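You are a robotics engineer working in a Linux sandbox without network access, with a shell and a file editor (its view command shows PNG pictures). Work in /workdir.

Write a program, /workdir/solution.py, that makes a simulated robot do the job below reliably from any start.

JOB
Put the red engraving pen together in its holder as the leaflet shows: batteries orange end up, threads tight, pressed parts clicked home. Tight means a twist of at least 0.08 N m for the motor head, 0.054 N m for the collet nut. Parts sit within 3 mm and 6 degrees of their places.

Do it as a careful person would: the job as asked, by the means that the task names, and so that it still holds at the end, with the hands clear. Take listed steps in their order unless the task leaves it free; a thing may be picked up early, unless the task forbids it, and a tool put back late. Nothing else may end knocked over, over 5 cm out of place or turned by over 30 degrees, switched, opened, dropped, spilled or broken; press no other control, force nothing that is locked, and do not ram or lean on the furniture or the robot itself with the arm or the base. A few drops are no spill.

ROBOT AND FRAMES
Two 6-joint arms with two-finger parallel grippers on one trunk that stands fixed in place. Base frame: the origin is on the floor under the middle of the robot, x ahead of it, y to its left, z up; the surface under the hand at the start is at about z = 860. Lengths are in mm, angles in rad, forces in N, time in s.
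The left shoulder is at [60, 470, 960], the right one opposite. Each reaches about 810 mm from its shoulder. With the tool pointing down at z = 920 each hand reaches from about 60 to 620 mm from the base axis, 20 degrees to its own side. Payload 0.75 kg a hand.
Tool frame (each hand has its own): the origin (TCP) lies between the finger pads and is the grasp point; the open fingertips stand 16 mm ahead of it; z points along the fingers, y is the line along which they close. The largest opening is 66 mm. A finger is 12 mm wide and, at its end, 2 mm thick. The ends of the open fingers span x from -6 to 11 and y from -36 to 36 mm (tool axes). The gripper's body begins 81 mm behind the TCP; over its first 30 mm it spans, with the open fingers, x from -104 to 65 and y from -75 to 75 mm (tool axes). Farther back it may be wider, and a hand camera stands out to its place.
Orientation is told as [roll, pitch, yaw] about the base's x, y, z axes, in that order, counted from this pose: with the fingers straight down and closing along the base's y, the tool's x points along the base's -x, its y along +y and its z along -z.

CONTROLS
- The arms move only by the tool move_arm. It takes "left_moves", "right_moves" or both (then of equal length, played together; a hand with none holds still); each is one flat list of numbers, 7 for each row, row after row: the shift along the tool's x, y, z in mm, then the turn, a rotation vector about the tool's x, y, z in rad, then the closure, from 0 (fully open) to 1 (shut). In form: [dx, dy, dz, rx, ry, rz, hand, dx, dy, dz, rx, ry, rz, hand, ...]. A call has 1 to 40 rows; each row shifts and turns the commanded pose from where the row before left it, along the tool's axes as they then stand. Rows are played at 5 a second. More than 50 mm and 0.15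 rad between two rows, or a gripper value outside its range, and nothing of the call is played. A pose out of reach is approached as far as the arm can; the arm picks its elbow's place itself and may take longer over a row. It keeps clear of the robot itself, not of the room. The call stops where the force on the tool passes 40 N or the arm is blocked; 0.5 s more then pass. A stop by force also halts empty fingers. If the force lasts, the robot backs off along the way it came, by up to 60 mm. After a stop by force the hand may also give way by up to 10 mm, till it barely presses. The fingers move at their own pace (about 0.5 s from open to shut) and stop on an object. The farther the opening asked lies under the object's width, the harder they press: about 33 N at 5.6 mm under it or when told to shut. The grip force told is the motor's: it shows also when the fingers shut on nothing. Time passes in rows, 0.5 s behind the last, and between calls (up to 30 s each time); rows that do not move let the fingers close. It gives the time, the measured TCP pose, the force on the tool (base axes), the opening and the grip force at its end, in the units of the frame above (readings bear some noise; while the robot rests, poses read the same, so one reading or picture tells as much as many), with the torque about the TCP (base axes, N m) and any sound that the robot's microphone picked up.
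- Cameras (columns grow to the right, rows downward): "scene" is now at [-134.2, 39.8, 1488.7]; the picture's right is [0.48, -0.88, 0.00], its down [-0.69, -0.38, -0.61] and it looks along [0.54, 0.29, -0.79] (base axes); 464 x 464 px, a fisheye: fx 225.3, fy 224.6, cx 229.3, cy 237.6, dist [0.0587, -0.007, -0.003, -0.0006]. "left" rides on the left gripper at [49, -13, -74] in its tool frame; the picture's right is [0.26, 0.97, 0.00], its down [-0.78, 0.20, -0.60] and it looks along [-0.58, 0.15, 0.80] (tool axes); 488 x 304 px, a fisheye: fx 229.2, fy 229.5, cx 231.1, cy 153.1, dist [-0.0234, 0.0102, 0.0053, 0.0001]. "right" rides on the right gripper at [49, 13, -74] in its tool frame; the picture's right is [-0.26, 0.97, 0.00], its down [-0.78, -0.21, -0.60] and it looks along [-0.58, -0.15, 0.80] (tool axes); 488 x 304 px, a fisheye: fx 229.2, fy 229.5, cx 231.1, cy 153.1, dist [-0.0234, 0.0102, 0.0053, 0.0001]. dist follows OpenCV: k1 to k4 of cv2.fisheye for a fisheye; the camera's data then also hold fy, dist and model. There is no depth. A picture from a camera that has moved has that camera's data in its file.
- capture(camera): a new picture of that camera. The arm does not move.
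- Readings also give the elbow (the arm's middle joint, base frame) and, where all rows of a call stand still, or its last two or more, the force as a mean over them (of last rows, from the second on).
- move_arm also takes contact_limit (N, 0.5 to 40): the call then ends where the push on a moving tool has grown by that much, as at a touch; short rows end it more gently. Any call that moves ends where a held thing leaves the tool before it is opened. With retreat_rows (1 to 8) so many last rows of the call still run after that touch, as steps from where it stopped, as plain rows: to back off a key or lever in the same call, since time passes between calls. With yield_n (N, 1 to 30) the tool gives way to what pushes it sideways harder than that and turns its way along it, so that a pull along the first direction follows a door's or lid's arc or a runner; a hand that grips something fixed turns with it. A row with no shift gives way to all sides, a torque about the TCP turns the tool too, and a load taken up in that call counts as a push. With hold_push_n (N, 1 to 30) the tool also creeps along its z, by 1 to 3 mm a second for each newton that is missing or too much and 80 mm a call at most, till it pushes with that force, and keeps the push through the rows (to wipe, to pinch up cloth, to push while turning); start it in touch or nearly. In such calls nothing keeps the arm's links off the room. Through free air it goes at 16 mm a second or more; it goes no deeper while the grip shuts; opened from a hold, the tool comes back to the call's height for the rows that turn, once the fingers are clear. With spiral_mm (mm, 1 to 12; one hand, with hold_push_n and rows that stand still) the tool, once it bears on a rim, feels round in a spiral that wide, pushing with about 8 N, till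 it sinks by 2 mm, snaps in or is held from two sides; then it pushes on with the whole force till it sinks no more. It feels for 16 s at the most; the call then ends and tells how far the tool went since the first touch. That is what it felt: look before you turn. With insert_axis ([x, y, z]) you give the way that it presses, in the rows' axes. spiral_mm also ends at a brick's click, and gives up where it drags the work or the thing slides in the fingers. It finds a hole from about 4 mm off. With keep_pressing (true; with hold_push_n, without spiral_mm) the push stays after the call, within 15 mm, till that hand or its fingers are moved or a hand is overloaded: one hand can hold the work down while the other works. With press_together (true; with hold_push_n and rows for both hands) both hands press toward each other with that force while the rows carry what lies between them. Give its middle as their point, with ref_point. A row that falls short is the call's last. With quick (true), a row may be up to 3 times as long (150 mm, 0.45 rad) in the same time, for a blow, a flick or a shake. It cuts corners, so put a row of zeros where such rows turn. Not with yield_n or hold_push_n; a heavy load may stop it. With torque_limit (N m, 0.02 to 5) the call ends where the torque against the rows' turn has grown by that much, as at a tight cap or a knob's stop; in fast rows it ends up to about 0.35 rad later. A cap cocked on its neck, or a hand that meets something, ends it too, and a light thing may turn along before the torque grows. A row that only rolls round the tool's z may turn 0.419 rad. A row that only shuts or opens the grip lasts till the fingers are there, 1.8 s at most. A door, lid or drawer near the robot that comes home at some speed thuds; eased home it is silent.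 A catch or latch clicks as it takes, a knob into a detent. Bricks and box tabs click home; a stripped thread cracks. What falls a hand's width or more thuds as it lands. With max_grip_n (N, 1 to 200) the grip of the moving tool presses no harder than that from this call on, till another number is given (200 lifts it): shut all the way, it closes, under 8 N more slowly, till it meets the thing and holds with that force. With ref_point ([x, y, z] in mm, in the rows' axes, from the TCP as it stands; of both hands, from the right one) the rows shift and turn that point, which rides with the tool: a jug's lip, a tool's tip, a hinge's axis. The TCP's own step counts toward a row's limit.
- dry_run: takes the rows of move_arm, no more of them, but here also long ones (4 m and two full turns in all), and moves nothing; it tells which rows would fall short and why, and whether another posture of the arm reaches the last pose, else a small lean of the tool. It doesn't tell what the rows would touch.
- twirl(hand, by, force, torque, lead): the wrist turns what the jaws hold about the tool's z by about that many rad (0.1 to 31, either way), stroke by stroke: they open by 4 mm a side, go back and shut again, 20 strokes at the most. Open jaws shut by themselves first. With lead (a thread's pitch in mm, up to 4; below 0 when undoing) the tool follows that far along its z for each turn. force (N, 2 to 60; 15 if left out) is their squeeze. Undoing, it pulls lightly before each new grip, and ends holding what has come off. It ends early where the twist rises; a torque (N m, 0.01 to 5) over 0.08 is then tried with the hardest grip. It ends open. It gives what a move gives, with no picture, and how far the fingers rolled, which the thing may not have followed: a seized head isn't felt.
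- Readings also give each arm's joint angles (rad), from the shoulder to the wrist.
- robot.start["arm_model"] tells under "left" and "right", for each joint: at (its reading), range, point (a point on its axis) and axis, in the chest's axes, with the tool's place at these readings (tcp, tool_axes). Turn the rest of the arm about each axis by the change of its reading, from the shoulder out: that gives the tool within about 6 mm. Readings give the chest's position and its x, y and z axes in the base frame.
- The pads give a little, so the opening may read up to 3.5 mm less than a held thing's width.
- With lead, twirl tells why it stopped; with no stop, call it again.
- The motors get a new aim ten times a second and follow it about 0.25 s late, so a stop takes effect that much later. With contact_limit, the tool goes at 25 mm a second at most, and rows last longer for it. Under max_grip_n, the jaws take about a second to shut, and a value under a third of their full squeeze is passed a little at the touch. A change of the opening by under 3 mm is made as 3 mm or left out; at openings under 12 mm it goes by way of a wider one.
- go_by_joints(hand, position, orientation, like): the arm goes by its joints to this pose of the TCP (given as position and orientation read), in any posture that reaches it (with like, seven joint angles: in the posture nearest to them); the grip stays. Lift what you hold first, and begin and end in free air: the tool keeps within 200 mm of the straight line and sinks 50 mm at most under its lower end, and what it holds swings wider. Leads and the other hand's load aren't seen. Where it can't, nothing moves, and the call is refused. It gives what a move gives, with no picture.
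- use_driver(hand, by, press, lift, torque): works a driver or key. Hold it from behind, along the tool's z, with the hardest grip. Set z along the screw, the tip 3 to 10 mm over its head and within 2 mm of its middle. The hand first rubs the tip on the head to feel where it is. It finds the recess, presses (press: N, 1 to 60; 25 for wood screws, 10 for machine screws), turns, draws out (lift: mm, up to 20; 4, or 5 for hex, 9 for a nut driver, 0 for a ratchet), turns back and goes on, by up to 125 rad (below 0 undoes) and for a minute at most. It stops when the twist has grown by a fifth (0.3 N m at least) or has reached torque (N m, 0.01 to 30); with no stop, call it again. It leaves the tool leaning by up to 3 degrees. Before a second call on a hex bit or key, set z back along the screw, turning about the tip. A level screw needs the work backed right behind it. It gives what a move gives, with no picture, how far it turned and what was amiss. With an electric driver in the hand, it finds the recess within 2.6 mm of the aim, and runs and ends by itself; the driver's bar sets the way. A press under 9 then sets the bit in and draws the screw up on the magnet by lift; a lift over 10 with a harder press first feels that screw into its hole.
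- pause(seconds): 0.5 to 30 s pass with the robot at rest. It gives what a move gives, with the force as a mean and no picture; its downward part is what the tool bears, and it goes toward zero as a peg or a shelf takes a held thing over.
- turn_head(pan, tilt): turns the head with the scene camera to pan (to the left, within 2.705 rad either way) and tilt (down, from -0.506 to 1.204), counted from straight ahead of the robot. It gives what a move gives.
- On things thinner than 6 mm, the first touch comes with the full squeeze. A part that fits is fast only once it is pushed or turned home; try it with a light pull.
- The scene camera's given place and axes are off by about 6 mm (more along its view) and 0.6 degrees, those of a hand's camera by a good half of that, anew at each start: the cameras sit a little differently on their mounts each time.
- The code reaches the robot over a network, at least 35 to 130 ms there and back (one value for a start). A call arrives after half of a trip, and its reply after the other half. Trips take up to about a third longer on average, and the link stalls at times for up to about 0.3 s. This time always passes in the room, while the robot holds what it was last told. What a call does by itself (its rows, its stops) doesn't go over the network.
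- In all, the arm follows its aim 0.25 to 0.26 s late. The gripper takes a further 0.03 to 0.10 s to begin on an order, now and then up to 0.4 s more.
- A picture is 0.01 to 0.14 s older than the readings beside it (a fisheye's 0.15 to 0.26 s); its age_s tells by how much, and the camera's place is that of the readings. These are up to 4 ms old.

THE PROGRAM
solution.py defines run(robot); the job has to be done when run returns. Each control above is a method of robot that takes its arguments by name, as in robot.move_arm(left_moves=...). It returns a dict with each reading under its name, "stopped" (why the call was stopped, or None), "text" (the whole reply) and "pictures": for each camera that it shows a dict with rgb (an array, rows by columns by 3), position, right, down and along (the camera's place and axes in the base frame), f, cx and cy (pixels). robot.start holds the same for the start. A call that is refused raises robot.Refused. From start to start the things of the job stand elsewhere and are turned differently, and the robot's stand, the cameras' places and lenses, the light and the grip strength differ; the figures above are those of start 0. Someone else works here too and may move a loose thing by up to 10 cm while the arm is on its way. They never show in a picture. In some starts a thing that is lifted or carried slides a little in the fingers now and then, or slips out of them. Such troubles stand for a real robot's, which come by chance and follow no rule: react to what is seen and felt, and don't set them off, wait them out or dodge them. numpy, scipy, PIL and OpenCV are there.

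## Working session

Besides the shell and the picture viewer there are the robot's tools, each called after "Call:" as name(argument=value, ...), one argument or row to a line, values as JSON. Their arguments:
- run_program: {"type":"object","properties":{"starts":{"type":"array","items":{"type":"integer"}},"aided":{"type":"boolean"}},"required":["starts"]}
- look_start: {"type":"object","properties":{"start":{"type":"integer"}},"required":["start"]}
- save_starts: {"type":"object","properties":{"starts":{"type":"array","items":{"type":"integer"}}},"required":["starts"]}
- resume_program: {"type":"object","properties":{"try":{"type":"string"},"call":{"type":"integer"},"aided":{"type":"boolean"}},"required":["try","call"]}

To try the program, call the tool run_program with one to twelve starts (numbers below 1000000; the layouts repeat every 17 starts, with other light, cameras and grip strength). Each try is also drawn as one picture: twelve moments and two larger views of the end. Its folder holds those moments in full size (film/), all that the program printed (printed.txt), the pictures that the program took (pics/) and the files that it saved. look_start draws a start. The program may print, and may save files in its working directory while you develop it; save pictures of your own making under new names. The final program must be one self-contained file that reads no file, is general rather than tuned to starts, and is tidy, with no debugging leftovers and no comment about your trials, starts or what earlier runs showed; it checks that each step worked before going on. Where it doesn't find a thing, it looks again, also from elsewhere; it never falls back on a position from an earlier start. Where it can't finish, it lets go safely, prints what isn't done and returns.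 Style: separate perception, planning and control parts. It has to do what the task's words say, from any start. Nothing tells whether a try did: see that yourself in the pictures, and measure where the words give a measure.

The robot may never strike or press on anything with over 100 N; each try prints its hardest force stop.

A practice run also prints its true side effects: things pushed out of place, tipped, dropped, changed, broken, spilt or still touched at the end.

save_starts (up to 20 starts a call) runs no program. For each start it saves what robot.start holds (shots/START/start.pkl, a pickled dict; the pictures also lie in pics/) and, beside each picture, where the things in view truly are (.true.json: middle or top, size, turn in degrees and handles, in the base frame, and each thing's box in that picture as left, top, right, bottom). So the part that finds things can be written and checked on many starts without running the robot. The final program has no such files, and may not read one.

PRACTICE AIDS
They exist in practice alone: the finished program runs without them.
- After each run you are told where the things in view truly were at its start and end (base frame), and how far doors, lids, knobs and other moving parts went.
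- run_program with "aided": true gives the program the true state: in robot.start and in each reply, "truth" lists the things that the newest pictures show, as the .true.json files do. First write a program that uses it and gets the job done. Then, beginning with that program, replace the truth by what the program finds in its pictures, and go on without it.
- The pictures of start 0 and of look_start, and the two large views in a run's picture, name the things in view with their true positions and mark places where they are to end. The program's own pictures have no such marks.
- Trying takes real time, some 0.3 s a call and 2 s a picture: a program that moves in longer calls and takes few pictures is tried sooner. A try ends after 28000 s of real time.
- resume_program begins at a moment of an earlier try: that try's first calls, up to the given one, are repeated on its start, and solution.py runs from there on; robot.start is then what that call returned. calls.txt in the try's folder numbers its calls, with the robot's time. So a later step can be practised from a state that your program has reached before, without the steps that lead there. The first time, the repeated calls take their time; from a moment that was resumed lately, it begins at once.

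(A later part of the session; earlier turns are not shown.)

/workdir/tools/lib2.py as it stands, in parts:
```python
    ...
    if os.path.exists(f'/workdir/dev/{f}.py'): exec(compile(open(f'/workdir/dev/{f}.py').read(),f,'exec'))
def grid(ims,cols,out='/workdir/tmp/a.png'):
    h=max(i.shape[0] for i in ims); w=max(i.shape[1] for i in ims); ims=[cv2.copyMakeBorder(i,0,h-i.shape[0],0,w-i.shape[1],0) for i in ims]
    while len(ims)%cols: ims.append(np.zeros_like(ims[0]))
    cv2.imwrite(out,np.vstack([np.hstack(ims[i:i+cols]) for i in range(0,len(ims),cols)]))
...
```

View /workdir/runs/081_start181/film.png

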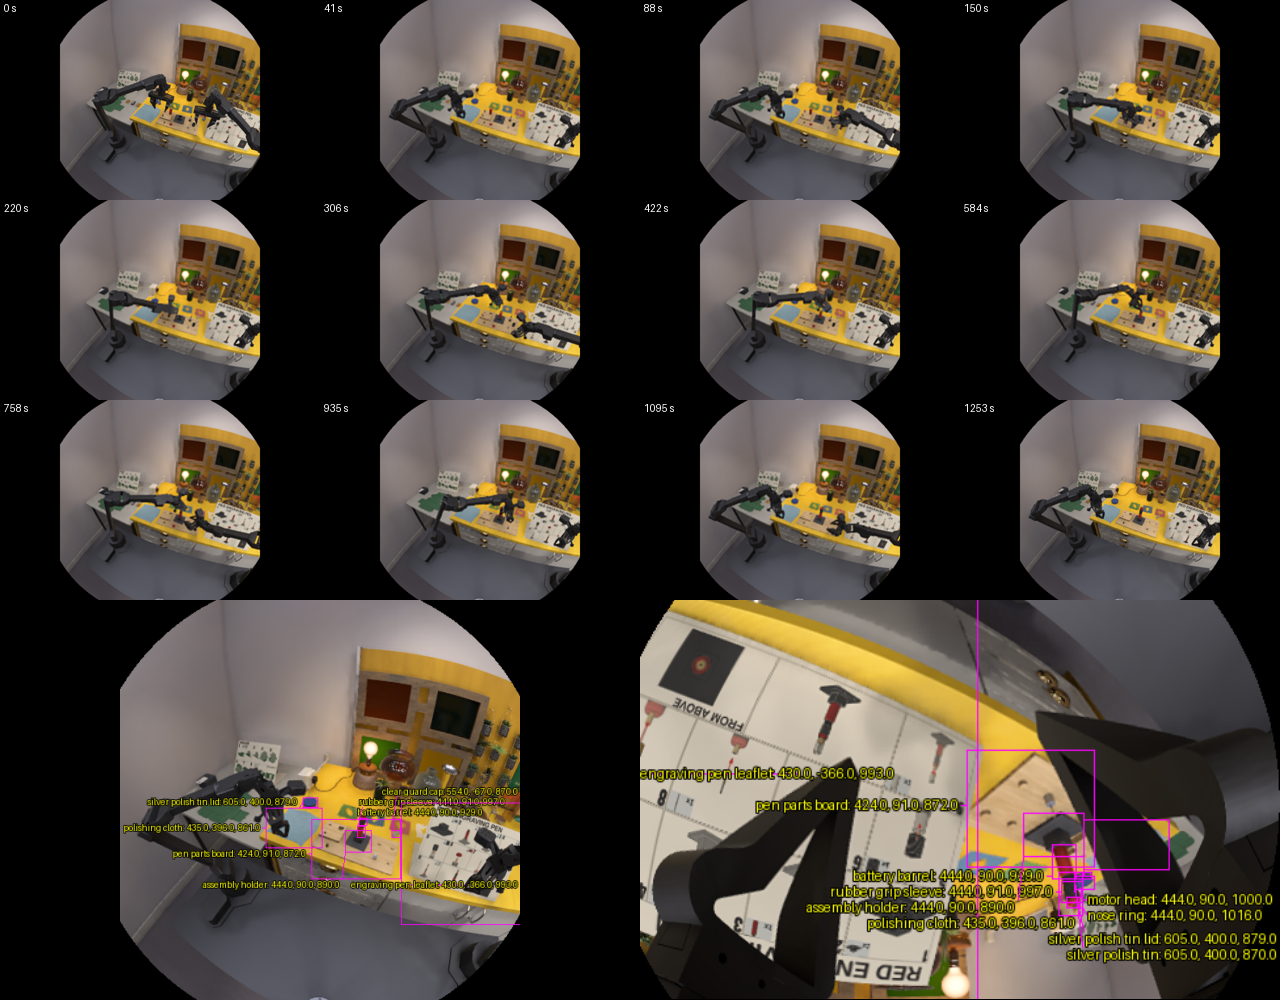

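```bash
cd /workdir && cat > tmp/p1.py <<'E'
import cv2,numpy as np,sys
d='runs/081_start181/pics/'
ims=[]
for n in sys.argv[1:]:
    im=cv2.imread(d+n+'.png')[::-1,::-1]
    h,w=im.shape[:2]
    c=im[40:240,156:356] 
    c=cv2.resize(np.ascontiguousarray(c),None,fx=2.5,fy=2.5,interpolation=cv2.INTER_CUBIC)
    cv2.putText(c,n,(5,18),0,.6,(0,255,255),2); ims.append(c)
while len(ims)%3: ims.append(ims[0]*0)
cv2.imwrite('tmp/a.png',np.vstack([np.hstack(ims[i:i+3]) for i in range(0,len(ims),3)]))
E
python tmp/p1.py 637_left 652_left 665_left 670_left 688_left 718_left; grep -n "burr\|Stand\|stand" dev/b_model.py | cut -c1-200; ls dev
```

```text
211:        'burr': ([Round([(0, 1.17, 38, 1.17)], [(0, 1.17), (18.5, 1.17), (21.5, 1.17)], spacing=1.5)],
255:        """For standing and for lying: the height of the part's middle, and its poses with that above the origin.
260:        standing = [pose(R=rot_z(a * DEG)) for a in turns]
263:        return ([(self.length / 2, standing)] * bool(self.length < 10 * self.radius)
a_geom.py
b_model.py
c_see.py
d_plan.py
dev.py
e_ctrl.py
f_job.py
g_run.py
x31.py
x32.py
x33.py
x34.py
x35.py
x36.py
x37.py
x38.py
x39.py
x40.py
z_dev.py
```

View /workdir/tmp/a.png

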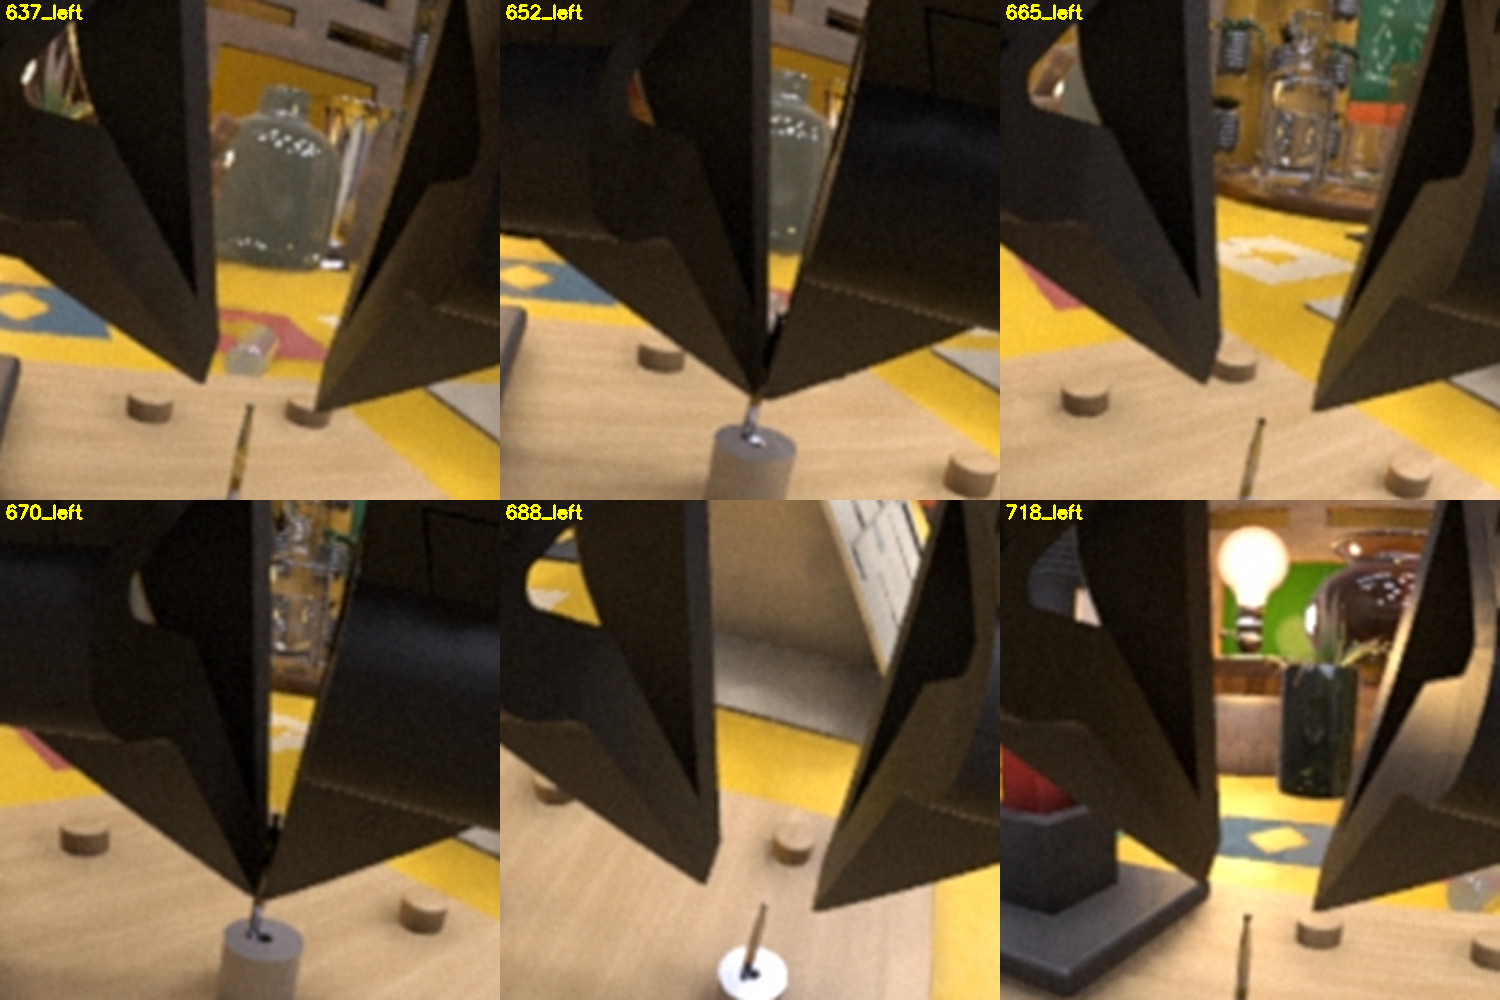

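```bash
cd /workdir && for n in 36 37 38 39 40; do echo "#### x$n"; cat dev/x$n.py; done; ls runs | grep -E "^0(6[6-9]|7[0-3])"
```

```text
#### x36
def main(robot):
    J=resume(robot,'065_start150',6); LIMIT[0]=4
    b,_,pics=load('/workdir/runs/065_start150/v0567_burr.pkl'); old=pics[0].arm; arm=J.arms[0]
    arm.aim,arm.closure,arm.bias=old.aim,1,old.bias; arm.calibration=old.calibration; arm.note(robot.start); REC.n=567
    J.arms[1].aim=old.partner.aim
    part=J.place.things['burr']; part.put([x for x in b if x.name=='burr'][0].pose,arm)
    start=arm.pose
    d=(apply(J.place.board.pose,part.nest)-part.point(0))*[1,1,0]; print('d',d, d@arm.pose[:3,:3])
    for k in (1,2,3,4.5):
        arm.glide(shifted(start,k*d),1.)
        r=REC.log[-1][3]; print(k,r['left_position'],r['left_contact_force'])
        J.place.look([arm],part)
        print('d',(apply(J.place.board.pose,part.nest)-part.point(0)))
    try: J.lift(arm,50)
    except Trouble as e: print(e)
#### x37
METHOD='plain'; OFFS=(0,.5,-.5,.8,-.8,1.1,-1.1,1.4,-1.4,1.7,-1.7,2,-2,2.5,-2.5)
def main(robot):
    J=resume(robot,'065_start150',6); LIMIT[0]=4
    b,_,pics=load('/workdir/runs/065_start150/v0562_burr.pkl'); old=pics[0].arm; arm=J.arms[0]
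    arm.aim,arm.closure,arm.bias=old.aim,old.closure,old.bias; arm.calibration=old.calibration; arm.note(robot.start); REC.n=562
    J.arms[1].aim=old.partner.aim
    part=J.place.things['burr']; R=arm.pose[:3,:3]; y=R[:,1]; nest=apply(J.place.board.pose,np.add(part.nest,UP*27)); home=part.place
    R=leaning(heading(R[:,2]),45*DEG); y=R[:,1]
    for e in OFFS:
        T=hand_at(nest+y*(e+.15),R)
        arm.align(T,GRIP_POINT,.2,5); part.place=home; J.place.look([arm],part)
        e0=(apply(arm.pose,GRIP_POINT)-nest)@y; eb=(apply(arm.pose,GRIP_POINT)-part.point(27))@y; w=[]; c=REC.clock
        if METHOD=='plain': arm.set_width(0)
        if METHOD=='slow':
            arm.set_width(0,4); w.append((arm.width,REC.log[-1][3]['left_grip_force'])); arm.play([],1,max_grip_n=200)
        if METHOD=='stage':
            for x in (8,4.4,1.2,0): arm.set_width(x); w.append((arm.width,REC.log[-1][3]['left_grip_force']))
        w.append((arm.width,REC.log[-1][3]['left_grip_force'],round(REC.clock-c,1)))
        e1=(apply(arm.pose,GRIP_POINT)-nest)@y; start=arm.pose
        arm.glide(shifted(start,UP*6),2); up=-arm.miss(start)[2]; F=REC.log[-1][3]['left_contact_force'][2]
        arm.glide(start,2); arm.set_width(20)
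        print('EXP e %.1f nest %.2f burr %.2f after %.2f up %.1f F %.1f'%(e,e0,eb,e1,up,F),w)
        if up<2 and F<-7: break
#### x38
METHOD='plain'; N=30; SEED=1
def main(robot):
    J=resume(robot,'065_start150',6); LIMIT[0]=4; rng=np.random.default_rng(SEED)
    b,_,pics=load('/workdir/runs/065_start150/v0562_burr.pkl'); old=pics[0].arm; arm=J.arms[0]
    arm.aim,arm.closure,arm.bias=old.aim,old.closure,old.bias; arm.calibration=old.calibration; arm.note(robot.start); REC.n=562
    J.arms[1].aim=old.partner.aim
    part=J.place.things['burr']; R=arm.pose[:3,:3]; nest=apply(J.place.board.pose,np.add(part.nest,UP*27)); home=part.place
    R=leaning(heading(R[:,2]),45*DEG); y=R[:,1]; fw=unit(R[:,2]*[1,1,0]); AX=np.array([y,fw,UP])
    for n in range(N):
        log=[]
        for k in range(8):
            T=hand_at(nest+y*(rng.uniform(-1,1)+.15)+fw*rng.uniform(-1,1)+UP*rng.uniform(-.7,.7),R)
            arm.follow([shifted(T,UP*h) for h in (4,8,4,2,0)])
            e0=AX@(apply(arm.pose,GRIP_POINT)-nest)
            if METHOD=='plain': arm.set_width(0)
            e1=AX@(apply(arm.pose,GRIP_POINT)-nest); log.append('%s>%.1f'%(e0,e1[0])); w=arm.width
            if k==7:
                start=arm.pose; arm.glide(shifted(start,UP*6),2); up=-arm.miss(start)[2]; F=REC.log[-1][3]['left_contact_force'][2]; arm.glide(start,2)
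            arm.set_width(20)
        print('EXP',n,'w %.1f up %.1f F %.1f'%(w,up,F),*log)
        if up<2 or w<.6: break
    J.place.look([arm],part)
#### x39
def main(robot):
    J=resume(robot,'065_start150',6)
    b,_,pics=load('/workdir/runs/065_start150/v0567_burr.pkl'); old=pics[0].arm; arm=J.arms[0]
    arm.aim,arm.closure,arm.bias=old.aim,1-20/66,old.bias; arm.calibration=old.calibration; arm.note(robot.start); REC.n=564
    part=J.place.things['burr']; R=arm.pose[:3,:3]; nest=apply(J.place.board.pose,np.add(part.nest,UP*27))
    y=R[:,1]; w=[]
    def note(): w.append('[t%.1f y%.1f w%.1f F%.0f]'%(REC.clock-t0,y@(apply(arm.pose,GRIP_POINT)-nest),arm.width,REC.log[-1][3]['left_grip_force']))
    def go(x,sq=200,n=1):
        arm.closure=1-x/66; arm.play([],n,max_grip_n=sq); note()
    def show(name):
        global t0
        print('EXP',name,*w); w.clear(); go(20); w.clear(); t0=REC.clock
    globals()['t0']=REC.clock
    for x in (8,4.4,1.2,0,0): go(x)
    show('stage')
    for x in (4.4,0): go(x)
    show('stage2')
    for i in range(4): go(0,4)
    go(0); go(0)
    show('slow4')
    for i in range(3): go(0,7.5)
    go(0); go(0)
    show('slow7')
    go(7); 
    for i in range(3): go(0,2)
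    go(0); go(0)
    show('slow2')
    for x in (7,3.6,.5,.5): go(x)
    show('stage3')
#### x40
N=45
def main(robot):
    seed=int(abs(robot.start['left_position'][0])*10); rng=np.random.default_rng(seed); METHOD=('plain','slow')[seed%2]; print('EXP METHOD',METHOD)
    J=Job(robot); J.place.survey(); step=STEPS[6]; part=J.place.things['burr']
    arm,frame,grip=J.planner.grasp(J.arms,part,step,None,[]); part.place=part.place@frame
    J.approach(arm,part,grip,20); T0_=part.pose@grip; R=T0_[:3,:3]; home=part.place; h=arm.side
    nest=apply(J.place.board.pose,np.add(part.nest,UP*27)); y=R[:,1]; fw=unit(R[:,2]*[1,1,0]); AX=np.array([y,fw,UP])
    for n in range(N):
        log=[]
        arm.glide(shifted(T0_,UP*30),10); arm.swing_to(arm.motors(shifted(T0_,UP*40))); arm.glide(shifted(T0_,UP*15)); 
        if n%5==0: part.place=home; J.place.look([arm],part)
        arm.align(shifted(T0_,UP*4),GRIP_POINT,1.2,5)
        for k in range(5):
            T=hand_at(nest+y*(rng.uniform(-1.2,1.2)+.15)+fw*rng.uniform(-1,1)+UP*rng.uniform(-.7,.7),R)
            arm.follow([shifted(T,UP*z) for z in (7,3,0)])
            e0=AX@(apply(arm.pose,GRIP_POINT)-nest); f=''
            if METHOD=='slow': arm.closure=1; arm.play([],1,max_grip_n=4); f='/%.0f'%REC.log[-1][3][h+'_grip_force']; arm.play([],1,max_grip_n=200)
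            else: arm.set_width(0)
            e1=AX@(apply(arm.pose,GRIP_POINT)-nest); w=arm.width; log.append('%s>%.1f%s/%.0f'%(e0,e1[0],f,REC.log[-1][3][h+'_grip_force']))
            if k==4:
                start=arm.pose; arm.glide(shifted(start,UP*5),2); up=-arm.miss(start)[2]; F=REC.log[-1][3][h+'_contact_force'][2]; arm.glide(start,2)
            arm.set_width(20)
        print('EXP',n,'w %.1f up %.1f F %.1f'%(w,up,F),*log)
        if (up<1.5 and F<-6.5) or w<.6: break
    part.place=home; J.place.look([arm],part)
066_start150
067_start150
068_start150
069_start150
070_start150
071_start150
072_start150
073_start130
073_start131
073_start132
073_start133
073_start134
073_start135
073_start136
073_start137
073_start138
073_start139
```

```bash
cd /workdir && cat dev/f_job.py; sed -n 185,250p dev/b_model.py
```

```text
# ======================================================================================================
# The job
# ======================================================================================================

class Workplace:
    """What is known of the things on the table, and the moves and pictures that keep it up to date.

    `bodies` are the things whose places are known.  Of these, `missed` ones did not show where they should
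    and may have been moved; `faint` ones were missed before, but were there all the same.
    """
    SEEN, LOCKED = .22, .33
    STRETCHES = [(x, y, 15) for x, y in ((0, 0), (0, -150), (0, 150), (-90, -80), (-90, 80), (110, -80), (110, 80))]

    def __init__(self, robot):
        self.rig = Rig(robot)
        self.arms = self.rig.arms
        self.board = Body('board', BOARD)
        self.holder = Body('holder', HOLDER, pose(HOLDER_AT), self.board)
        self.leaflet, self.backdrop = Body('leaflet', LEAFLET), Body('things behind the board', BACKDROP)
        self.things = {'holder': self.holder, **{name: Part(name) for name in Part.KINDS}}
        self.bodies = [self.board, self.holder]
        self.missed, self.faint, self.guessed = set(), set(), set()
        for name in Part.KINDS:
            part = self.things[name]
            if part.nest:
                part.place, part.carrier = pose(part.nest), self.board
                self.bodies.append(part)
        self.eyes = Eyes(self.bodies, [self.leaflet])
        self.finder, self.planner = Finder(self.eyes, self.board), Planner(self.bodies, [self.leaflet, self.backdrop])

    def load(self, arm):
        return [body for body in self.bodies if body.carrier is arm]

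    def move(self, arm, goal):
        for q in self.planner.route(arm, goal):
            arm.swing_to(q)

    def park(self, arm):
        goal = self.planner.parking(arm)
        if np.abs(goal - arm.q).max() > .1:
            self.move(arm, goal)

    def travel(self, arm, goal, later=()):
        """Takes the arm to a posture.  The other arm makes way for that, and for the later postures."""
        if min(self.planner.gap_to_partner(arm, q, FULL_WIDTH) for q in (goal, *later)) < 20:
            self.park(arm.partner)
        try:
            route = self.planner.route(arm, goal)
        except Trouble:
            self.park(arm.partner)
            route = self.planner.route(arm, goal)
        for q in route:
            arm.swing_to(q)

    def find_furniture(self, data):
        """Finds the board and the leaflet with the head's camera, which looks about until both show well."""
        searches = {self.board: lambda picture: find_board(picture, self.board, self.holder) / .3,
                    self.leaflet: lambda picture: find_leaflet(picture, self.leaflet) / .27}
        best = {body: (0., body.place) for body in searches}
        for gaze in (None, (0, .9), (-.5, .8), (.5, .8), (0, .6), (-.25, 1.1)):
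            if gaze:
                self.rig.call('turn_head', pan=gaze[0], tilt=gaze[1])
                data = self.rig.call('capture', camera='scene')['pictures']['scene']
            picture = Picture(data, camera_pose(data), np.eye(4), spread(.01, .001))
            for body, search in searches.items():
                if best[body][0] < 1:
                    best[body] = max(best[body], (search(picture), body.place), key=lambda found: found[0])
                body.place = best[body][1]
            if min(score for score, _ in best.values()) >= 1:
                break
        if best[self.board][0] < .6:
            raise Trouble('the parts board is not to be seen')
        self.backdrop.place = pose(self.board.place[:3, 3])

    def glance(self, arm, target, turn, tilt, distance, unlike=()):
        """Looks at the target from about there.  Returns a list with the picture if its place is known."""
        try:
            self.travel(arm, self.planner.viewpoint(arm, target, turn, tilt, distance, unlike=unlike))
        except Trouble:
            return []
        [picture] = self.rig.pictures([arm])
        if arm.mount is arm.given_mount:
            mount, found = locate_camera_on_hand(picture)
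            if found < .7:
                return []
            arm.mount = picture.mount = mount
        prior, known = picture.base, np.trace(picture.doubt[:3, :3]) < 4 ** 2
        score, cov = self.eyes.aim_camera(picture)
        for widen in (.5, 1.5):
            if score < .5 and not known:
                score, cov = self.eyes.aim_camera(picture, widen)
        if score > self.LOCKED:
            arm.learn(cov)
        elif known:
            self.eyes.move_camera(picture, prior)
        else:
            return []
        self.finder.balance(picture)
        self.note_absences(picture)
        return [picture]

    def calibrate(self, arm):
        """Learns how the arm's readings are off from three views of the board."""
        pictures = []
        for view in ((0, 15, 260), (-35, 35, 220), (35, 25, 220), (0, 35, 300), (-20, 5, 220), (20, 45, 190)):
            pictures += self.glance(arm, self.holder.point(20), *view)
            if len(pictures) == 3:
                return pictures
        raise Trouble(f'the {arm.side} hand\'s camera cannot make out the board')

    def survey(self):
        """Finds everything, and calibrates both arms on the way."""
        self.find_furniture(self.rig.robot.start['pictures']['scene'])
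        pictures = []
        for arm in self.arms:
            self.park(arm.partner)
            pictures += self.calibrate(arm)
            for view in ((0, 5, 240), (-35, 30, 210)):
                pictures += self.glance(arm, apply(self.board.pose, (0, -160, 15)), *view)
            Eyes(self.bodies + [self.leaflet]).refine(pictures, self.leaflet, spread((8, 8, .01), (.01, .01, 2)))
        for part in self.things.values():
            if part not in self.bodies:
                with contextlib.suppress(Lost):
                    self.search(part, pictures)

    def close_views(self, target):
        """Two pictures of the target, from close by and from different sides."""
        (near, far), pictures = sorted(self.arms, key=lambda arm: norm(target - arm.linkage.shoulder)), []
        for arm, turn in ((near, -40), (near, 40), (far, 0), (near, 0)):
            if len(pictures) < 2:
                pictures += self.glance(arm, target, turn, 15, 165, pictures)
        return pictures

    def overviews(self, part):
        """New pictures of one stretch of the table after the other, first where the part was last thought to be."""
        for target in sorted(apply(self.board.pose, self.STRETCHES), key=lambda target: norm(target - part.middle)):
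            yield [picture for arm in self.arms for view in ((0, 5, 260), (-35 * arm.linkage.mirror, 25, 220))
                   for picture in self.glance(arm, target, *view)]

    def search(self, part, *taken):
        """Finds a part that may be anywhere on or about the board, and makes sure of it from close by.

        It may be moved meanwhile, so each set of pictures counts by itself; sets already `taken` come first.
        If nothing shows plainly, the best of the weak finds will do, but only once.
        """
        spots, plain = level_grid(self.board.point(0), 180, 280, 2.5), .35 * part.plainness
        finds = [(plain if part in self.guessed else .1, None)]
        self.forget(part)
        for pictures in itertools.chain(taken, self.overviews(part)):
            self.bodies.append(part)
            if self.finder.find(pictures, part, spots) > .1:
                spots = spots[norm((spots - part.middle)[:, :2]) > 15]
                finds.append((self.inspect(part), part.place))
            self.forget(part)
            if finds[-1][0] > plain:
                break
        else:
            self.guessed.add(part)
        place = max(finds, key=lambda find: find[0])[1]
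        if place is None:
            raise Lost(f'the {part.name} is not to be found')
        part.place = place
        self.bodies.append(part)

    def inspect(self, part):
        """Finds a part's pose from close by.  Returns how well it shows."""
        pictures = self.close_views(part.middle)
        merit = self.finder.find(pictures, part, level_grid(part.middle, 12, 12, 1.5))
        if part.clear and merit > .1:
            for arm in self.arms:
                lengthwise = wrap(2 * (heading(part.pose[:3, 2]) - heading(part.middle - arm.linkage.shoulder))) / 2
                pictures += self.glance(arm, part.middle, lengthwise / DEG, 20, 150, pictures)
            self.finder.orient(pictures, part)
        return merit

    def forget(self, part):
        """Takes a part out of the scene, since its place is not known."""
        if part in self.bodies:
            self.bodies.remove(part)
        part.put(part.pose, None)
        part.shapes = part.whole
        self.missed.discard(part)

    def note_absences(self, picture):
        """Notes the loose things that the picture should show well, but doesn't."""
        for thing in self.bodies[1:] if self.eyes.score([picture]) > self.LOCKED else [self.holder]:
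            if (thing.carrier in (None, self.board) and thing not in self.faint
                    and norm(thing.point(0) - picture.eye) < 300
                    and self.eyes.outline(picture, [thing]).trust.sum() > 15
                    and self.eyes.score([picture], [thing]) < .15 * thing.plainness):
                self.missed.add(thing)

    def take_stock(self):
        """Looks again for the things that were missed, and finds those that have been moved."""
        for thing in [body for body in self.bodies if body in self.missed]:
            pictures = self.close_views(thing.point(10))
            if self.eyes.score(pictures, [thing]) > self.SEEN * thing.plainness:
                self.faint.add(thing)
            elif thing is self.holder:
                self.finder.find_holder(pictures, thing)
            else:
                with contextlib.suppress(Lost):
                    self.search(thing)
        self.missed.clear()

    def doubt(self, body):
        """The covariance of a body's pose between two looks, and the pose about which it holds."""
        if body is self.holder:
            return spread((.6, .6, .03), (.03, .03, .8)), body.place
        if body.carrier in self.arms:
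            pinch, slide = inverse(body.place) @ pose(GRIP_POINT), .3 if body.clear else .7
            return spread_about(pinch, (slide, .3, slide), (.7, 4.3 * slide, .7)), body.place
        if body.carrier is self.holder:
            square = np.round(heading(body.place[:, 0]) / (np.pi / 2)) * np.pi / 2
            return spread_about(pose(UP * 15), (.15, .15, .1), (.8, .8, 2.5)), pose(UP * STEPS[0].seat, rot_z(square))
        if isinstance(body.carrier, Part):
            return spread((.2, .2, 2), (.5, .5, .1)), body.place
        return spread_about(pose(UP * body.length / 2, body.pose[:3, :3].T), (1, 1, .3), (.7, .7, 3)), body.place

    def look(self, arms, part, base=None, widely=True, wrenched=False):
        """Fits the part, and what bears the base, to new pictures from these hands.  Returns how well the part shows.

        `widely` lets it search farther for a part that shows badly; `wrenched` tells that the holder may have turned.
        """
        pictures = self.rig.pictures(arms)
        loose = {picture: (picture.doubt, picture.base) for picture in pictures}
        for picture in pictures:
            self.eyes.aim_camera(picture)
        if part.carrier in self.arms and len(arms) > 1:
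            self.eyes.follow_slide(pictures, part)
        bearers = [body for body in (self.holder, self.things['barrel']) if base and base.rides_on(body)]
        loose.update({body: self.doubt(body) for body in bearers + [part]})
        if wrenched:
            loose[self.holder] = spread((1.2, 1.2, .03), (.03, .03, 5)), self.holder.place
        for body in bearers + [part]:
            self.eyes.search(pictures, body, loose[body][0])
        covs = self.eyes.fit(pictures, loose)
        score = self.eyes.score(pictures, [part])
        if widely and score < .35:
            place = part.place
            self.eyes.refine(pictures, part, loose[part][0] * 16)
            if self.eyes.score(pictures, [part]) < score + .08:
                part.place = place
        for picture in pictures if self.eyes.score(pictures) > self.SEEN else ():
            picture.arm.learn(covs[picture])
        for picture in pictures:
            self.note_absences(picture)
        return self.eyes.score(pictures, [part])


LEAFLET = [Hull([(x, y, z) for x, z in ((-97, 0), (38, 265), (97, 0)) for y in (-210, 210)],
                [(0, 1), (0, 2), (1, 3), (2, 3), (1, 5)])]
BACKDROP = [Box((250, -900, 0), (600, 600, 450), trust=0)]


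# Shades are the log of a colour over the board's: its green, then its red and its blue less the green.
WOOD, YELLOW, BLACK, GLASS = (0, 0, 0), (.13, .02, -.67), (-1.25, -.04, .15), (.1, -.14, .2)
RED, ORANGE, GREEN = (-1.05, .78, .08), (-.73, .54, -.28), (-1.1, -.2, -.2)
STEEL, BRASS = (-.36, 0, .07), (-.62, .17, -.7)


class Part(Body):
    """A part of the pen: its model, its shades at some heights, and its nest in the board if it has one."""
    CELL = [Round([(0, 5.05, 42.8, 5.05)], [(0, 5.05), (30.8, 5.05), (42.8, 5.05)])], {GREEN: [8, 20], ORANGE: [37]}
    KINDS = {
        'barrel': ([Box((-10.8, -10.8, 0), (10.8, 10.8, 86), fillet=2.5, spacing=3),
                    Round([(86, 8.05, 95.8, 8.05)], [(95.8, 8.05), (95.8, 6.3)], spacing=2)],
                   {RED: [5, 48]}, (48.15, 93.8, 9)),
        'first battery': (*CELL, (48.3, 148.8, 9)),
        'second battery': (*CELL, (-6.6, 148.8, 9)),
        'motor head': ([Round([(0, 11.4, 16, 11.4), (16, 9.45, 43, 9.45), (43, 3.5, 66, 3.5)],
                              [(0, 11.4), (16, 9.45), (43, 9.1), (66, 3.5)], spacing=2)],
                       {STEEL: [32], BLACK: [8], BRASS: [55]}, (45, -91.9, 9)),
        'sleeve': ([Round([(0, 12.9, 28, 12.9)], [(0, 12.7), (0, 9.8), (28, 12.7), (28, 9.8)])], {BLACK: [14]}, None),
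        'nose ring': ([Round([(0, 12.7, 5, 12.7), (5, 12.7, 9, 10.45)], [(0, 12.7), (9, 10.45), (9, 3.65)], spacing=2)],
                      {RED: [3]}, None),
        'burr': ([Round([(0, 1.17, 38, 1.17)], [(0, 1.17), (18.5, 1.17), (21.5, 1.17)], spacing=1.5)],
                 {STEEL: [25]}, (-39.9, -91.7, 14)),
        'collet nut': ([Round([(0, 6.9, 12, 6.9), (12, 6.9, 15.5, 5)], [(0, 6.9), (15.5, 5)], spacing=1.5)],
                       {BRASS: [7]}, None),
        'cap': ([Round([(0, 10, 44, 10), (44, 10, 46.3, 8)], [(0, 10), (46.3, 8)], clear=True),
                 Round([(0, 8, 43.6, 8)], [(0, 8), (43.6, 8)], clear=True)], {GLASS: [10, 23, 36]}, None),
    }

    def __init__(self, name):
        self.whole, self.shades, self.nest = self.KINDS[name]
        super().__init__(name, self.whole)
        self.skin = np.vstack([shape.surface(8) for shape in self.whole])
        self.radius, _, self.length = self.skin.max(0)
        self.shade, self.square = next(iter(self.shades)), isinstance(self.whole[0], Box)
        self.turns = np.arange(0, 360, 90 if self.square else 10) * DEG
        self.clear = self.shade is GLASS
        self.plainness = .45 if self.clear else .6 if self.radius < 2 else 1.

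    @property
    def middle(self):
        return self.point(self.length / 2)

    @property
    def top(self):
        return apply(self.pose, self.skin)[:, 2].max()

    def radius_at(self, height):
        return self.skin[abs(self.skin[:, 2] - height) < 4.5, 0].max()

    def reversed(self, T):
        """The pose in which the part's ends have changed places."""
        return T @ pose(UP * self.length, rot_x(np.pi))

    def symmetries(self):
        """The frames, in its own, in which the part is just the same."""
        frames = [pose(R=rot_z(turn)) for turn in self.turns]
        return frames + [self.reversed(frame) for frame in frames if self.name == 'sleeve']

    def squash(self, direction, width):
        """Notes that the part is pressed to that width along the direction."""
```

```bash
cd /workdir && for d in runs/073_*; do echo "== $d $(grep -h 'EXP METHOD' $d/printed.txt) $(grep -h ' grasp ' $d/printed.txt) n=$(grep -c '^EXP [0-9]' $d/printed.txt)"; grep '^EXP [0-9]' $d/printed.txt | tail -1 | cut -c1-260; done; echo; for d in runs/074_* runs/076_*; do echo "== $d"; sed -n '/== STEP 6/,/seating/p' $d/printed.txt | grep -E "grasp|look|centre|sink|width" | cut -c1-140; done
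```

```text
== runs/073_start130 EXP METHOD slow 113-113 grasp right t45 h79 part-tilt 45 n=1
EXP 0 w 1.0 up 1.1 F -8.5 [-0.6 -1.1 -1.6]>-0.5/5/29 [-0.2  0.7 -0.8]>-0.6/5/29 [1.7 0.1 0.9]>-0.1/5/29 [ 1.1 -0.6  1.4]>0.3/5/29 [-0.3  0.3  0.9]>-0.2/4/28
== runs/073_start131 EXP METHOD slow 141-141 grasp right t35 h60 part-tilt 35 n=45
EXP 44 w 1.0 up 6.0 F -4.9 [-0.6 -0.5  0.9]>-0.4/6/33 [-1.  -0.   0.1]>-0.3/5/33 [-1.   0.8  0.4]>-0.5/5/33 [-0.8 -0.5 -1.5]>-0.7/4/33 [-0.6 -0.9  0.4]>-0.2/5/33
== runs/073_start132 EXP METHOD plain 127-127 grasp left t45 h-70 part-tilt 45 n=16
EXP 15 w 1.2 up 0.1 F -8.2 [-1.5 -1.4 -1.9]>-0.1/30 [-0.3 -1.1 -5.2]>0.2/28 [ 0.  -1.4 -3.1]>0.1/29 [-0.2 -0.2 -3.1]>-0.3/29 [ 0.1 -1.7 -1.7]>-0.3/28
== runs/073_start133 EXP METHOD plain 101-101 grasp left t45 h-80 part-tilt 45 n=1
EXP 0 w 1.0 up -0.4 F -8.6 [ 0.   0.  -1.2]>-0.1/32 [-1.4 -0.   0.8]>-1.4/33 [ 0.6 -0.3 -1.5]>-0.6/33 [-0.3  0.7 -0.4]>-0.4/33 [ 0.7 -0.2  1.3]>-0.0/33
== runs/073_start134 EXP METHOD plain 92-92 grasp left t45 h-60 part-tilt 45 n=45
EXP 44 w 1.0 up 2.7 F -5.0 [-0.2  1.1 -0.1]>-0.3/33 [-0.3 -0.4 -1.6]>-0.5/33 [-0.4 -1.5 -2.1]>-0.3/33 [-0.   0.4 -1.9]>-0.4/33 [-2.3 -1.4 -0.6]>-0.6/33
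== runs/073_start135 EXP METHOD plain 100-100 grasp left t45 h-50 part-tilt 45 n=7
EXP 6 w 0.8 up 0.9 F -7.0 [ 0.1 -0.7 -0. ]>0.1/29 [ 0.7 -0.2 -0.5]>-0.1/29 [ 1.6 -0.8 -0.1]>-0.0/29 [-0.2 -0.9 -1.7]>-0.1/29 [ 1.1 -0.1  0.3]>0.3/29
== runs/073_start136 EXP METHOD slow 118-118 grasp left t45 h-90 part-tilt 45 n=12
EXP 11 w 1.0 up 0.6 F -8.5 [-0.3  0.2  0.9]>-0.0/5/29 [-1.3  0.  -1.1]>-0.1/5/29 [-1.1 -1.4  0.9]>0.3/5/29 [ 2.8 -0.9 -0.6]>0.2/5/29 [-1.4 -2.9  0.8]>-0.7/5/29
== runs/073_start137 EXP METHOD slow 90-90 grasp left t45 h-70 part-tilt 45 n=45
EXP 44 w 1.0 up 5.1 F -4.3 [ 0.2  1.  -0.7]>0.4/14/13 [ 1.1  0.1 -1.7]>0.4/5/25 [ 0.  -1.1 -0.4]>-0.3/12/13 [ 0.5 -1.1  0.3]>-0.2/10/10 [ 0.3 -0.2 -0.7]>0.2/5/25
== runs/073_start138 EXP METHOD slow 105-105 grasp left t45 h-50 part-tilt 45 n=37
EXP 36 w 1.1 up 0.0 F -9.8 [0.3 1.4 2. ]>1.2/6/33 [0.4 1.1 0.9]>1.6/6/33 [0.8 1.4 1.7]>1.5/5/34 [0.6 1.7 2.2]>1.1/6/33 [ 1.1 -1.2 -1. ]>1.0/5/33
== runs/073_start139 EXP METHOD plain 102-102 grasp left t45 h-39 part-tilt 45 n=12
EXP 11 w 1.0 up 1.2 F -6.6 [ 1.  -0.3 -0.6]>0.1/31 [-0.1  0.5  1. ]>-0.0/31 [ 0.6 -0.5  0.1]>-0.0/32 [ 0.   0.3 -0.9]>0.0/31 [-0.3  1.4 -0.2]>-0.1/31

== runs/074_start150
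562-562 grasp left t45 h-40 part-tilt 45
570-572 look burr 0.47 l:0.41/0.47[-0.8 -1.  -2.4] mv1.2/0.1
573-574 sink [ 0.6  0.  -0.3]
574-586 centre -0.34 [-0.  -0.4 -0.2]
586-587 set_width width 1.0
587-589 look burr 0.46 l:0.39/0.46[-0.1 -0.1  0.1] mv0.7/0.8
== runs/074_start153
597-597 grasp left t45 h-40 part-tilt 45
607-609 look burr 0.46 l:0.38/0.46[ 0.3 -1.  -1. ] mv0.4/0.4
610-612 sink [-0.7  0.  -0.1]
612-612 centre -0.39 [-0.7  0.  -0.1]
612-613 set_width width 1.1
613-615 look burr 0.48 l:0.34/0.48[ 0.1  0.5 -0.5] mv1.4/1.2
== runs/074_start154
652-652 grasp left t45 h-49 part-tilt 45
661-663 look burr 0.53 l:0.49/0.53[ 0.4  0.6 -1.2] mv0.1/0.3
666-668 sink [-0.6 -0.2 -0.2]
668-673 centre 0.23 [0.1 0.3 0.6]
673-674 set_width width 1.1
674-676 look burr 0.47 l:0.47/0.47[ 0.1  0.2 -0.1] mv0.5/0.6
== runs/074_start155
573-573 grasp left t45 h-50 part-tilt 45
585-587 look burr 0.53 l:0.52/0.53[ 0.4  0.1 -0.9] mv0.5/0.9
589-591 sink [ 0.7 -0.4  0.5]
591-591 centre 0.27 [ 0.7 -0.4  0.5]
591-592 set_width width 1.2
592-594 look burr 0.54 l:0.44/0.54[-0.1  0.1  0. ] mv0.4/0.3
== runs/074_start156
590-590 grasp left t45 h-40 part-tilt 45
601-603 look burr 0.45 l:0.42/0.45[ 0.   0.3 -1.4] mv0.7/0.0
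605-608 sink [ 0.4 -0.2  1.4]
608-608 centre 0.10 [ 0.4 -0.2  1.4]
608-609 set_width width 1.2
609-611 look burr 0.28 l:0.45/0.28[-0.2  0.2  0.2] mv0.6/0.8
== runs/074_start157
663-663 grasp left t45 h-50 part-tilt 45
672-674 look burr 0.45 l:0.41/0.45[ 1.4 -0.5 -2.1] mv0.5/0.2
678-680 sink [ 0.7 -0.6 -0.3]
680-680 centre 0.14 [ 0.7 -0.6 -0.3]
680-681 set_width width 1.0
681-683 look burr 0.45 l:0.37/0.45[-0.1  0.2  0.1] mv1.0/1.0
== runs/074_start158
574-574 grasp right t45 h-9 part-tilt 45
582-584 look burr 0.48 r:0.34/0.48[ 2.   0.6 -2.3] mv0.8/0.2
585-587 sink [0.1 0.3 0.1]
587-587 centre 0.36 [0.1 0.3 0.1]
587-588 set_width width 1.1
588-590 look burr 0.36 r:0.33/0.36[0.2 0.  0.1] mv0.4/0.3
== runs/074_start159
553-553 grasp left t45 h-50 part-tilt 45
566-568 look burr 0.51 l:0.49/0.51[ 0.3 -0.2 -1.4] mv0.8/0.7
570-572 sink [-0.2 -0.1 -0.1]
572-572 centre -0.28 [-0.2 -0.1 -0.1]
572-573 set_width width 1.1
573-575 look burr 0.41 l:0.45/0.41[-0.   0.   0.1] mv0.3/0.2
== runs/074_start160
551-551 grasp left t45 h-40 part-tilt 45
559-561 look burr 0.39 l:0.46/0.39[-0.   0.5 -1.9] mv1.1/0.4
562-566 sink [ 0.6 -0.4  2.5]
568-570 sink [ 0.5 -0.5  0.4]
570-570 centre -0.10 [ 0.5 -0.5  0.4]
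570-571 set_width width 1.1
571-573 look burr 0.50 l:0.42/0.50[ 0.1  0.1 -0.2] mv0.6/0.4
== runs/074_start161
538-538 grasp right t45 h-1 part-tilt 45
546-548 look burr 0.46 r:0.42/0.46[ 0.2 -0.1 -2. ] mv1.1/0.1
549-551 sink [ 0.9 -0.   0.1]
551-551 centre 0.00 [ 0.9 -0.   0.1]
551-552 set_width width 1.0
552-554 look burr 0.53 r:0.34/0.53[ 0.2  0.1 -0.7] mv0.3/0.1
== runs/074_start162
577-577 grasp right t45 h0 part-tilt 45
588-590 look burr 0.44 r:0.35/0.44[-0.1 -0.3 -1.8] mv0.8/0.1
592-594 sink [0.2 0.2 0.1]
594-594 centre 0.18 [0.2 0.2 0.1]
594-595 set_width width 1.1
595-597 look burr 0.39 r:0.36/0.39[ 0.1  0.  -0.2] mv0.5/0.3
== runs/074_start163
638-638 grasp left t45 h-40 part-tilt 45
649-651 look burr 0.44 l:0.43/0.44[ 1.6  0.5 -1.4] mv0.9/0.4
653-654 sink [ 0.  -0.8 -0.6]
654-658 centre -0.23 [ 0.  -0.3  0.8]
658-659 set_width width 1.1
659-661 look burr 0.41 l:0.43/0.41[ 0.2 -0.1  0. ] mv0.3/0.6
== runs/076_start171
556-556 grasp left t45 h-50 part-tilt 45
565-567 look burr 0.51 l:0.49/0.51[ 1.1  0.2 -2.2] mv0.7/0.2
570-571 sink [-0.1 -0.9  0.1]
571-583 centre 0.04 [-0.2  0.3 -1.1]
583-584 set_width width 1.0
584-586 look burr 0.49 l:0.46/0.49[-0.1 -0.1 -0.3] mv0.8/1.1
```

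```bash
cd /workdir && cat > solution.py <<'E'
import numpy as np
def show(t,r):
    print(t,*[f"{k}={np.round(r[k],3).tolist()}" for k in ('left_position','left_orientation','left_contact_force','left_grip_width','left_grip_force')],r.get('stopped'))
    return r
def run(robot):
    show('start',robot.start)
    robot.pause(seconds=.5); robot.capture(camera='left')
    show('shut',robot.move_arm(left_moves=[0,0,0,0,0,0,1.],max_grip_n=200))
    robot.pause(seconds=.5); robot.capture(camera='left')
E
```

```text
(no output)
```

Call:
resume_program(
  try="081_start181",
  call=597,
)

```text
start 181: the program ran to its end; ended at 898 s after 5 calls; force stops 0; side effects: ek tip is still touched; picture: runs/082_start181/film.png
truly, at the start (base frame, mm): battery barrel middle [483.0, 184.0, 917.0], turned -90.0 degrees; battery middle [483.0, 239.0, 891.0], turned -90.0 degrees; battery middle [428.0, 239.0, 891.0], turned -90.0 degrees; rubber grip sleeve middle [435.0, -41.0, 883.0], turned -43.0 degrees; motor head middle [480.0, -2.0, 902.0], turned -90.0 degrees; nose ring middle [375.0, 145.0, 873.0], turned -90.0 degrees; collet nut middle [371.0, 202.0, 877.0], turned -90.0 degrees; clear guard cap middle [554.0, -67.0, 870.0], turned -118.0 degrees; pen parts board middle [435.0, 90.0, 872.0], turned -90.0 degrees; assembly holder middle [455.0, 90.0, 890.0], turned -90.0 degrees; polishing cloth middle [435.0, 396.0, 861.0], its own corners [[336.0, 503.0, 861.0], [325.0, 309.0, 861.0], [522.0, 296.0, 862.0], [533.0, 490.0, 862.0]], 100% lying open; engraving pen leaflet middle [430.0, -366.0, 993.0], turned -94.0 degrees; heart stencil middle [630.0, -85.0, 860.0], turned -94.0 degrees; leaf stencil middle [630.0, 185.0, 860.0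], turned -92.0 degrees; silver polish tin lid middle [605.0, 400.0, 879.0], turned -90.0 degrees; diamond stencil middle [635.0, 50.0, 860.0], turned -88.0 degrees
truly, at the end (base frame, mm): battery barrel middle [455.0, 90.0, 929.0], turned -95.0 degrees; rubber grip sleeve middle [455.0, 90.0, 997.0], turned -42.0 degrees; motor head middle [455.0, 90.0, 1000.0], turned -136.0 degrees; nose ring middle [455.0, 90.0, 1016.0], turned -84.0 degrees; yellow-banded burr middle [395.0, -2.0, 893.0], turned -90.0 degrees; assembly holder middle [455.0, 90.0, 890.0], turned -94.0 degrees; pen parts board middle [435.0, 90.0, 872.0], turned -90.0 degrees; engraving pen leaflet middle [430.0, -366.0, 993.0], turned -94.0 degrees; diamond stencil middle [635.0, 50.0, 860.0], turned -88.0 degrees; heart stencil middle [630.0, -85.0, 860.0], turned -94.0 degrees; top left drawer unit drawer middle [553.0, 185.0, 744.0], slid to 0.0 (shut 0.0, open 475.0); leaf stencil middle [630.0, 185.0, 860.0], turned -92.0 degrees; star stencil middle [635.0, -220.0, 860.0], turned -87.0 degrees; second left drawer unit drawer middle [553.0, 185.0, 608.0], slid to 0.0 (shut 0.0, open 475.0); polishing cloth middle [435.0, 396.0, 861.0], its own corners [[336.0, 503.0, 861.0], [325.0, 309.0, 861.0], [522.0, 296.0, 862.0], [533.0, 490.0, 862.0]], 100% lying open; air plant middle [791.0, 49.0, 1011.0], turned -90.0 degrees
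truly, parts that move: top left drawer unit drawer slides from 0 (shut) to 475 (open) mm: 0 at the start, 0 to 0 on the way, 0 at the end; second left drawer unit drawer slides from 0 (shut) to 475 (open) mm: 0 at the start, 0 to 0 on the way, 0 at the end
start left_position=[379.6, -6.4, 913.8] left_orientation=[-0.005, -0.801, -0.552] left_contact_force=[0.3, -0.8, 2.8] left_grip_width=20.5 left_grip_force=0.2 None
shut left_position=[379.4, -6.4, 912.7] left_orientation=[-0.005, -0.799, -0.552] left_contact_force=[-1.9, 1.7, 2.0] left_grip_width=1.1 left_grip_force=30.0 None
```

```bash
cd /workdir && cp old/solution_081.py solution.py && ls runs/082_start181/pics | tail -4 && cat > tmp/p2.py <<'E'
import cv2,numpy as np,sys,glob
fs=[f for a in sys.argv[1:] for f in sorted(glob.glob(a))]
ims=[]
for f in fs:
    im=cv2.imread(f)[::-1,::-1]
    c=im[150:250,206:306]
    c=cv2.resize(np.ascontiguousarray(c),None,fx=6,fy=6,interpolation=cv2.INTER_CUBIC)
    cv2.putText(c,f[5:].replace('pics/',''),(5,18),0,.6,(0,255,255),2); ims.append(c)
n=min(3,len(ims))
while len(ims)%n: ims.append(ims[0]*0)
cv2.imwrite('tmp/a.png',np.vstack([np.hstack(ims[i:i+n]) for i in range(0,len(ims),n)]))
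E
python tmp/p2.py $(ls runs/082_start181/pics/*left.png | tail -2) runs/081_start181/pics/652_left.png
```

```text
652_left.json
652_left.png
655_left.json
655_left.png
```

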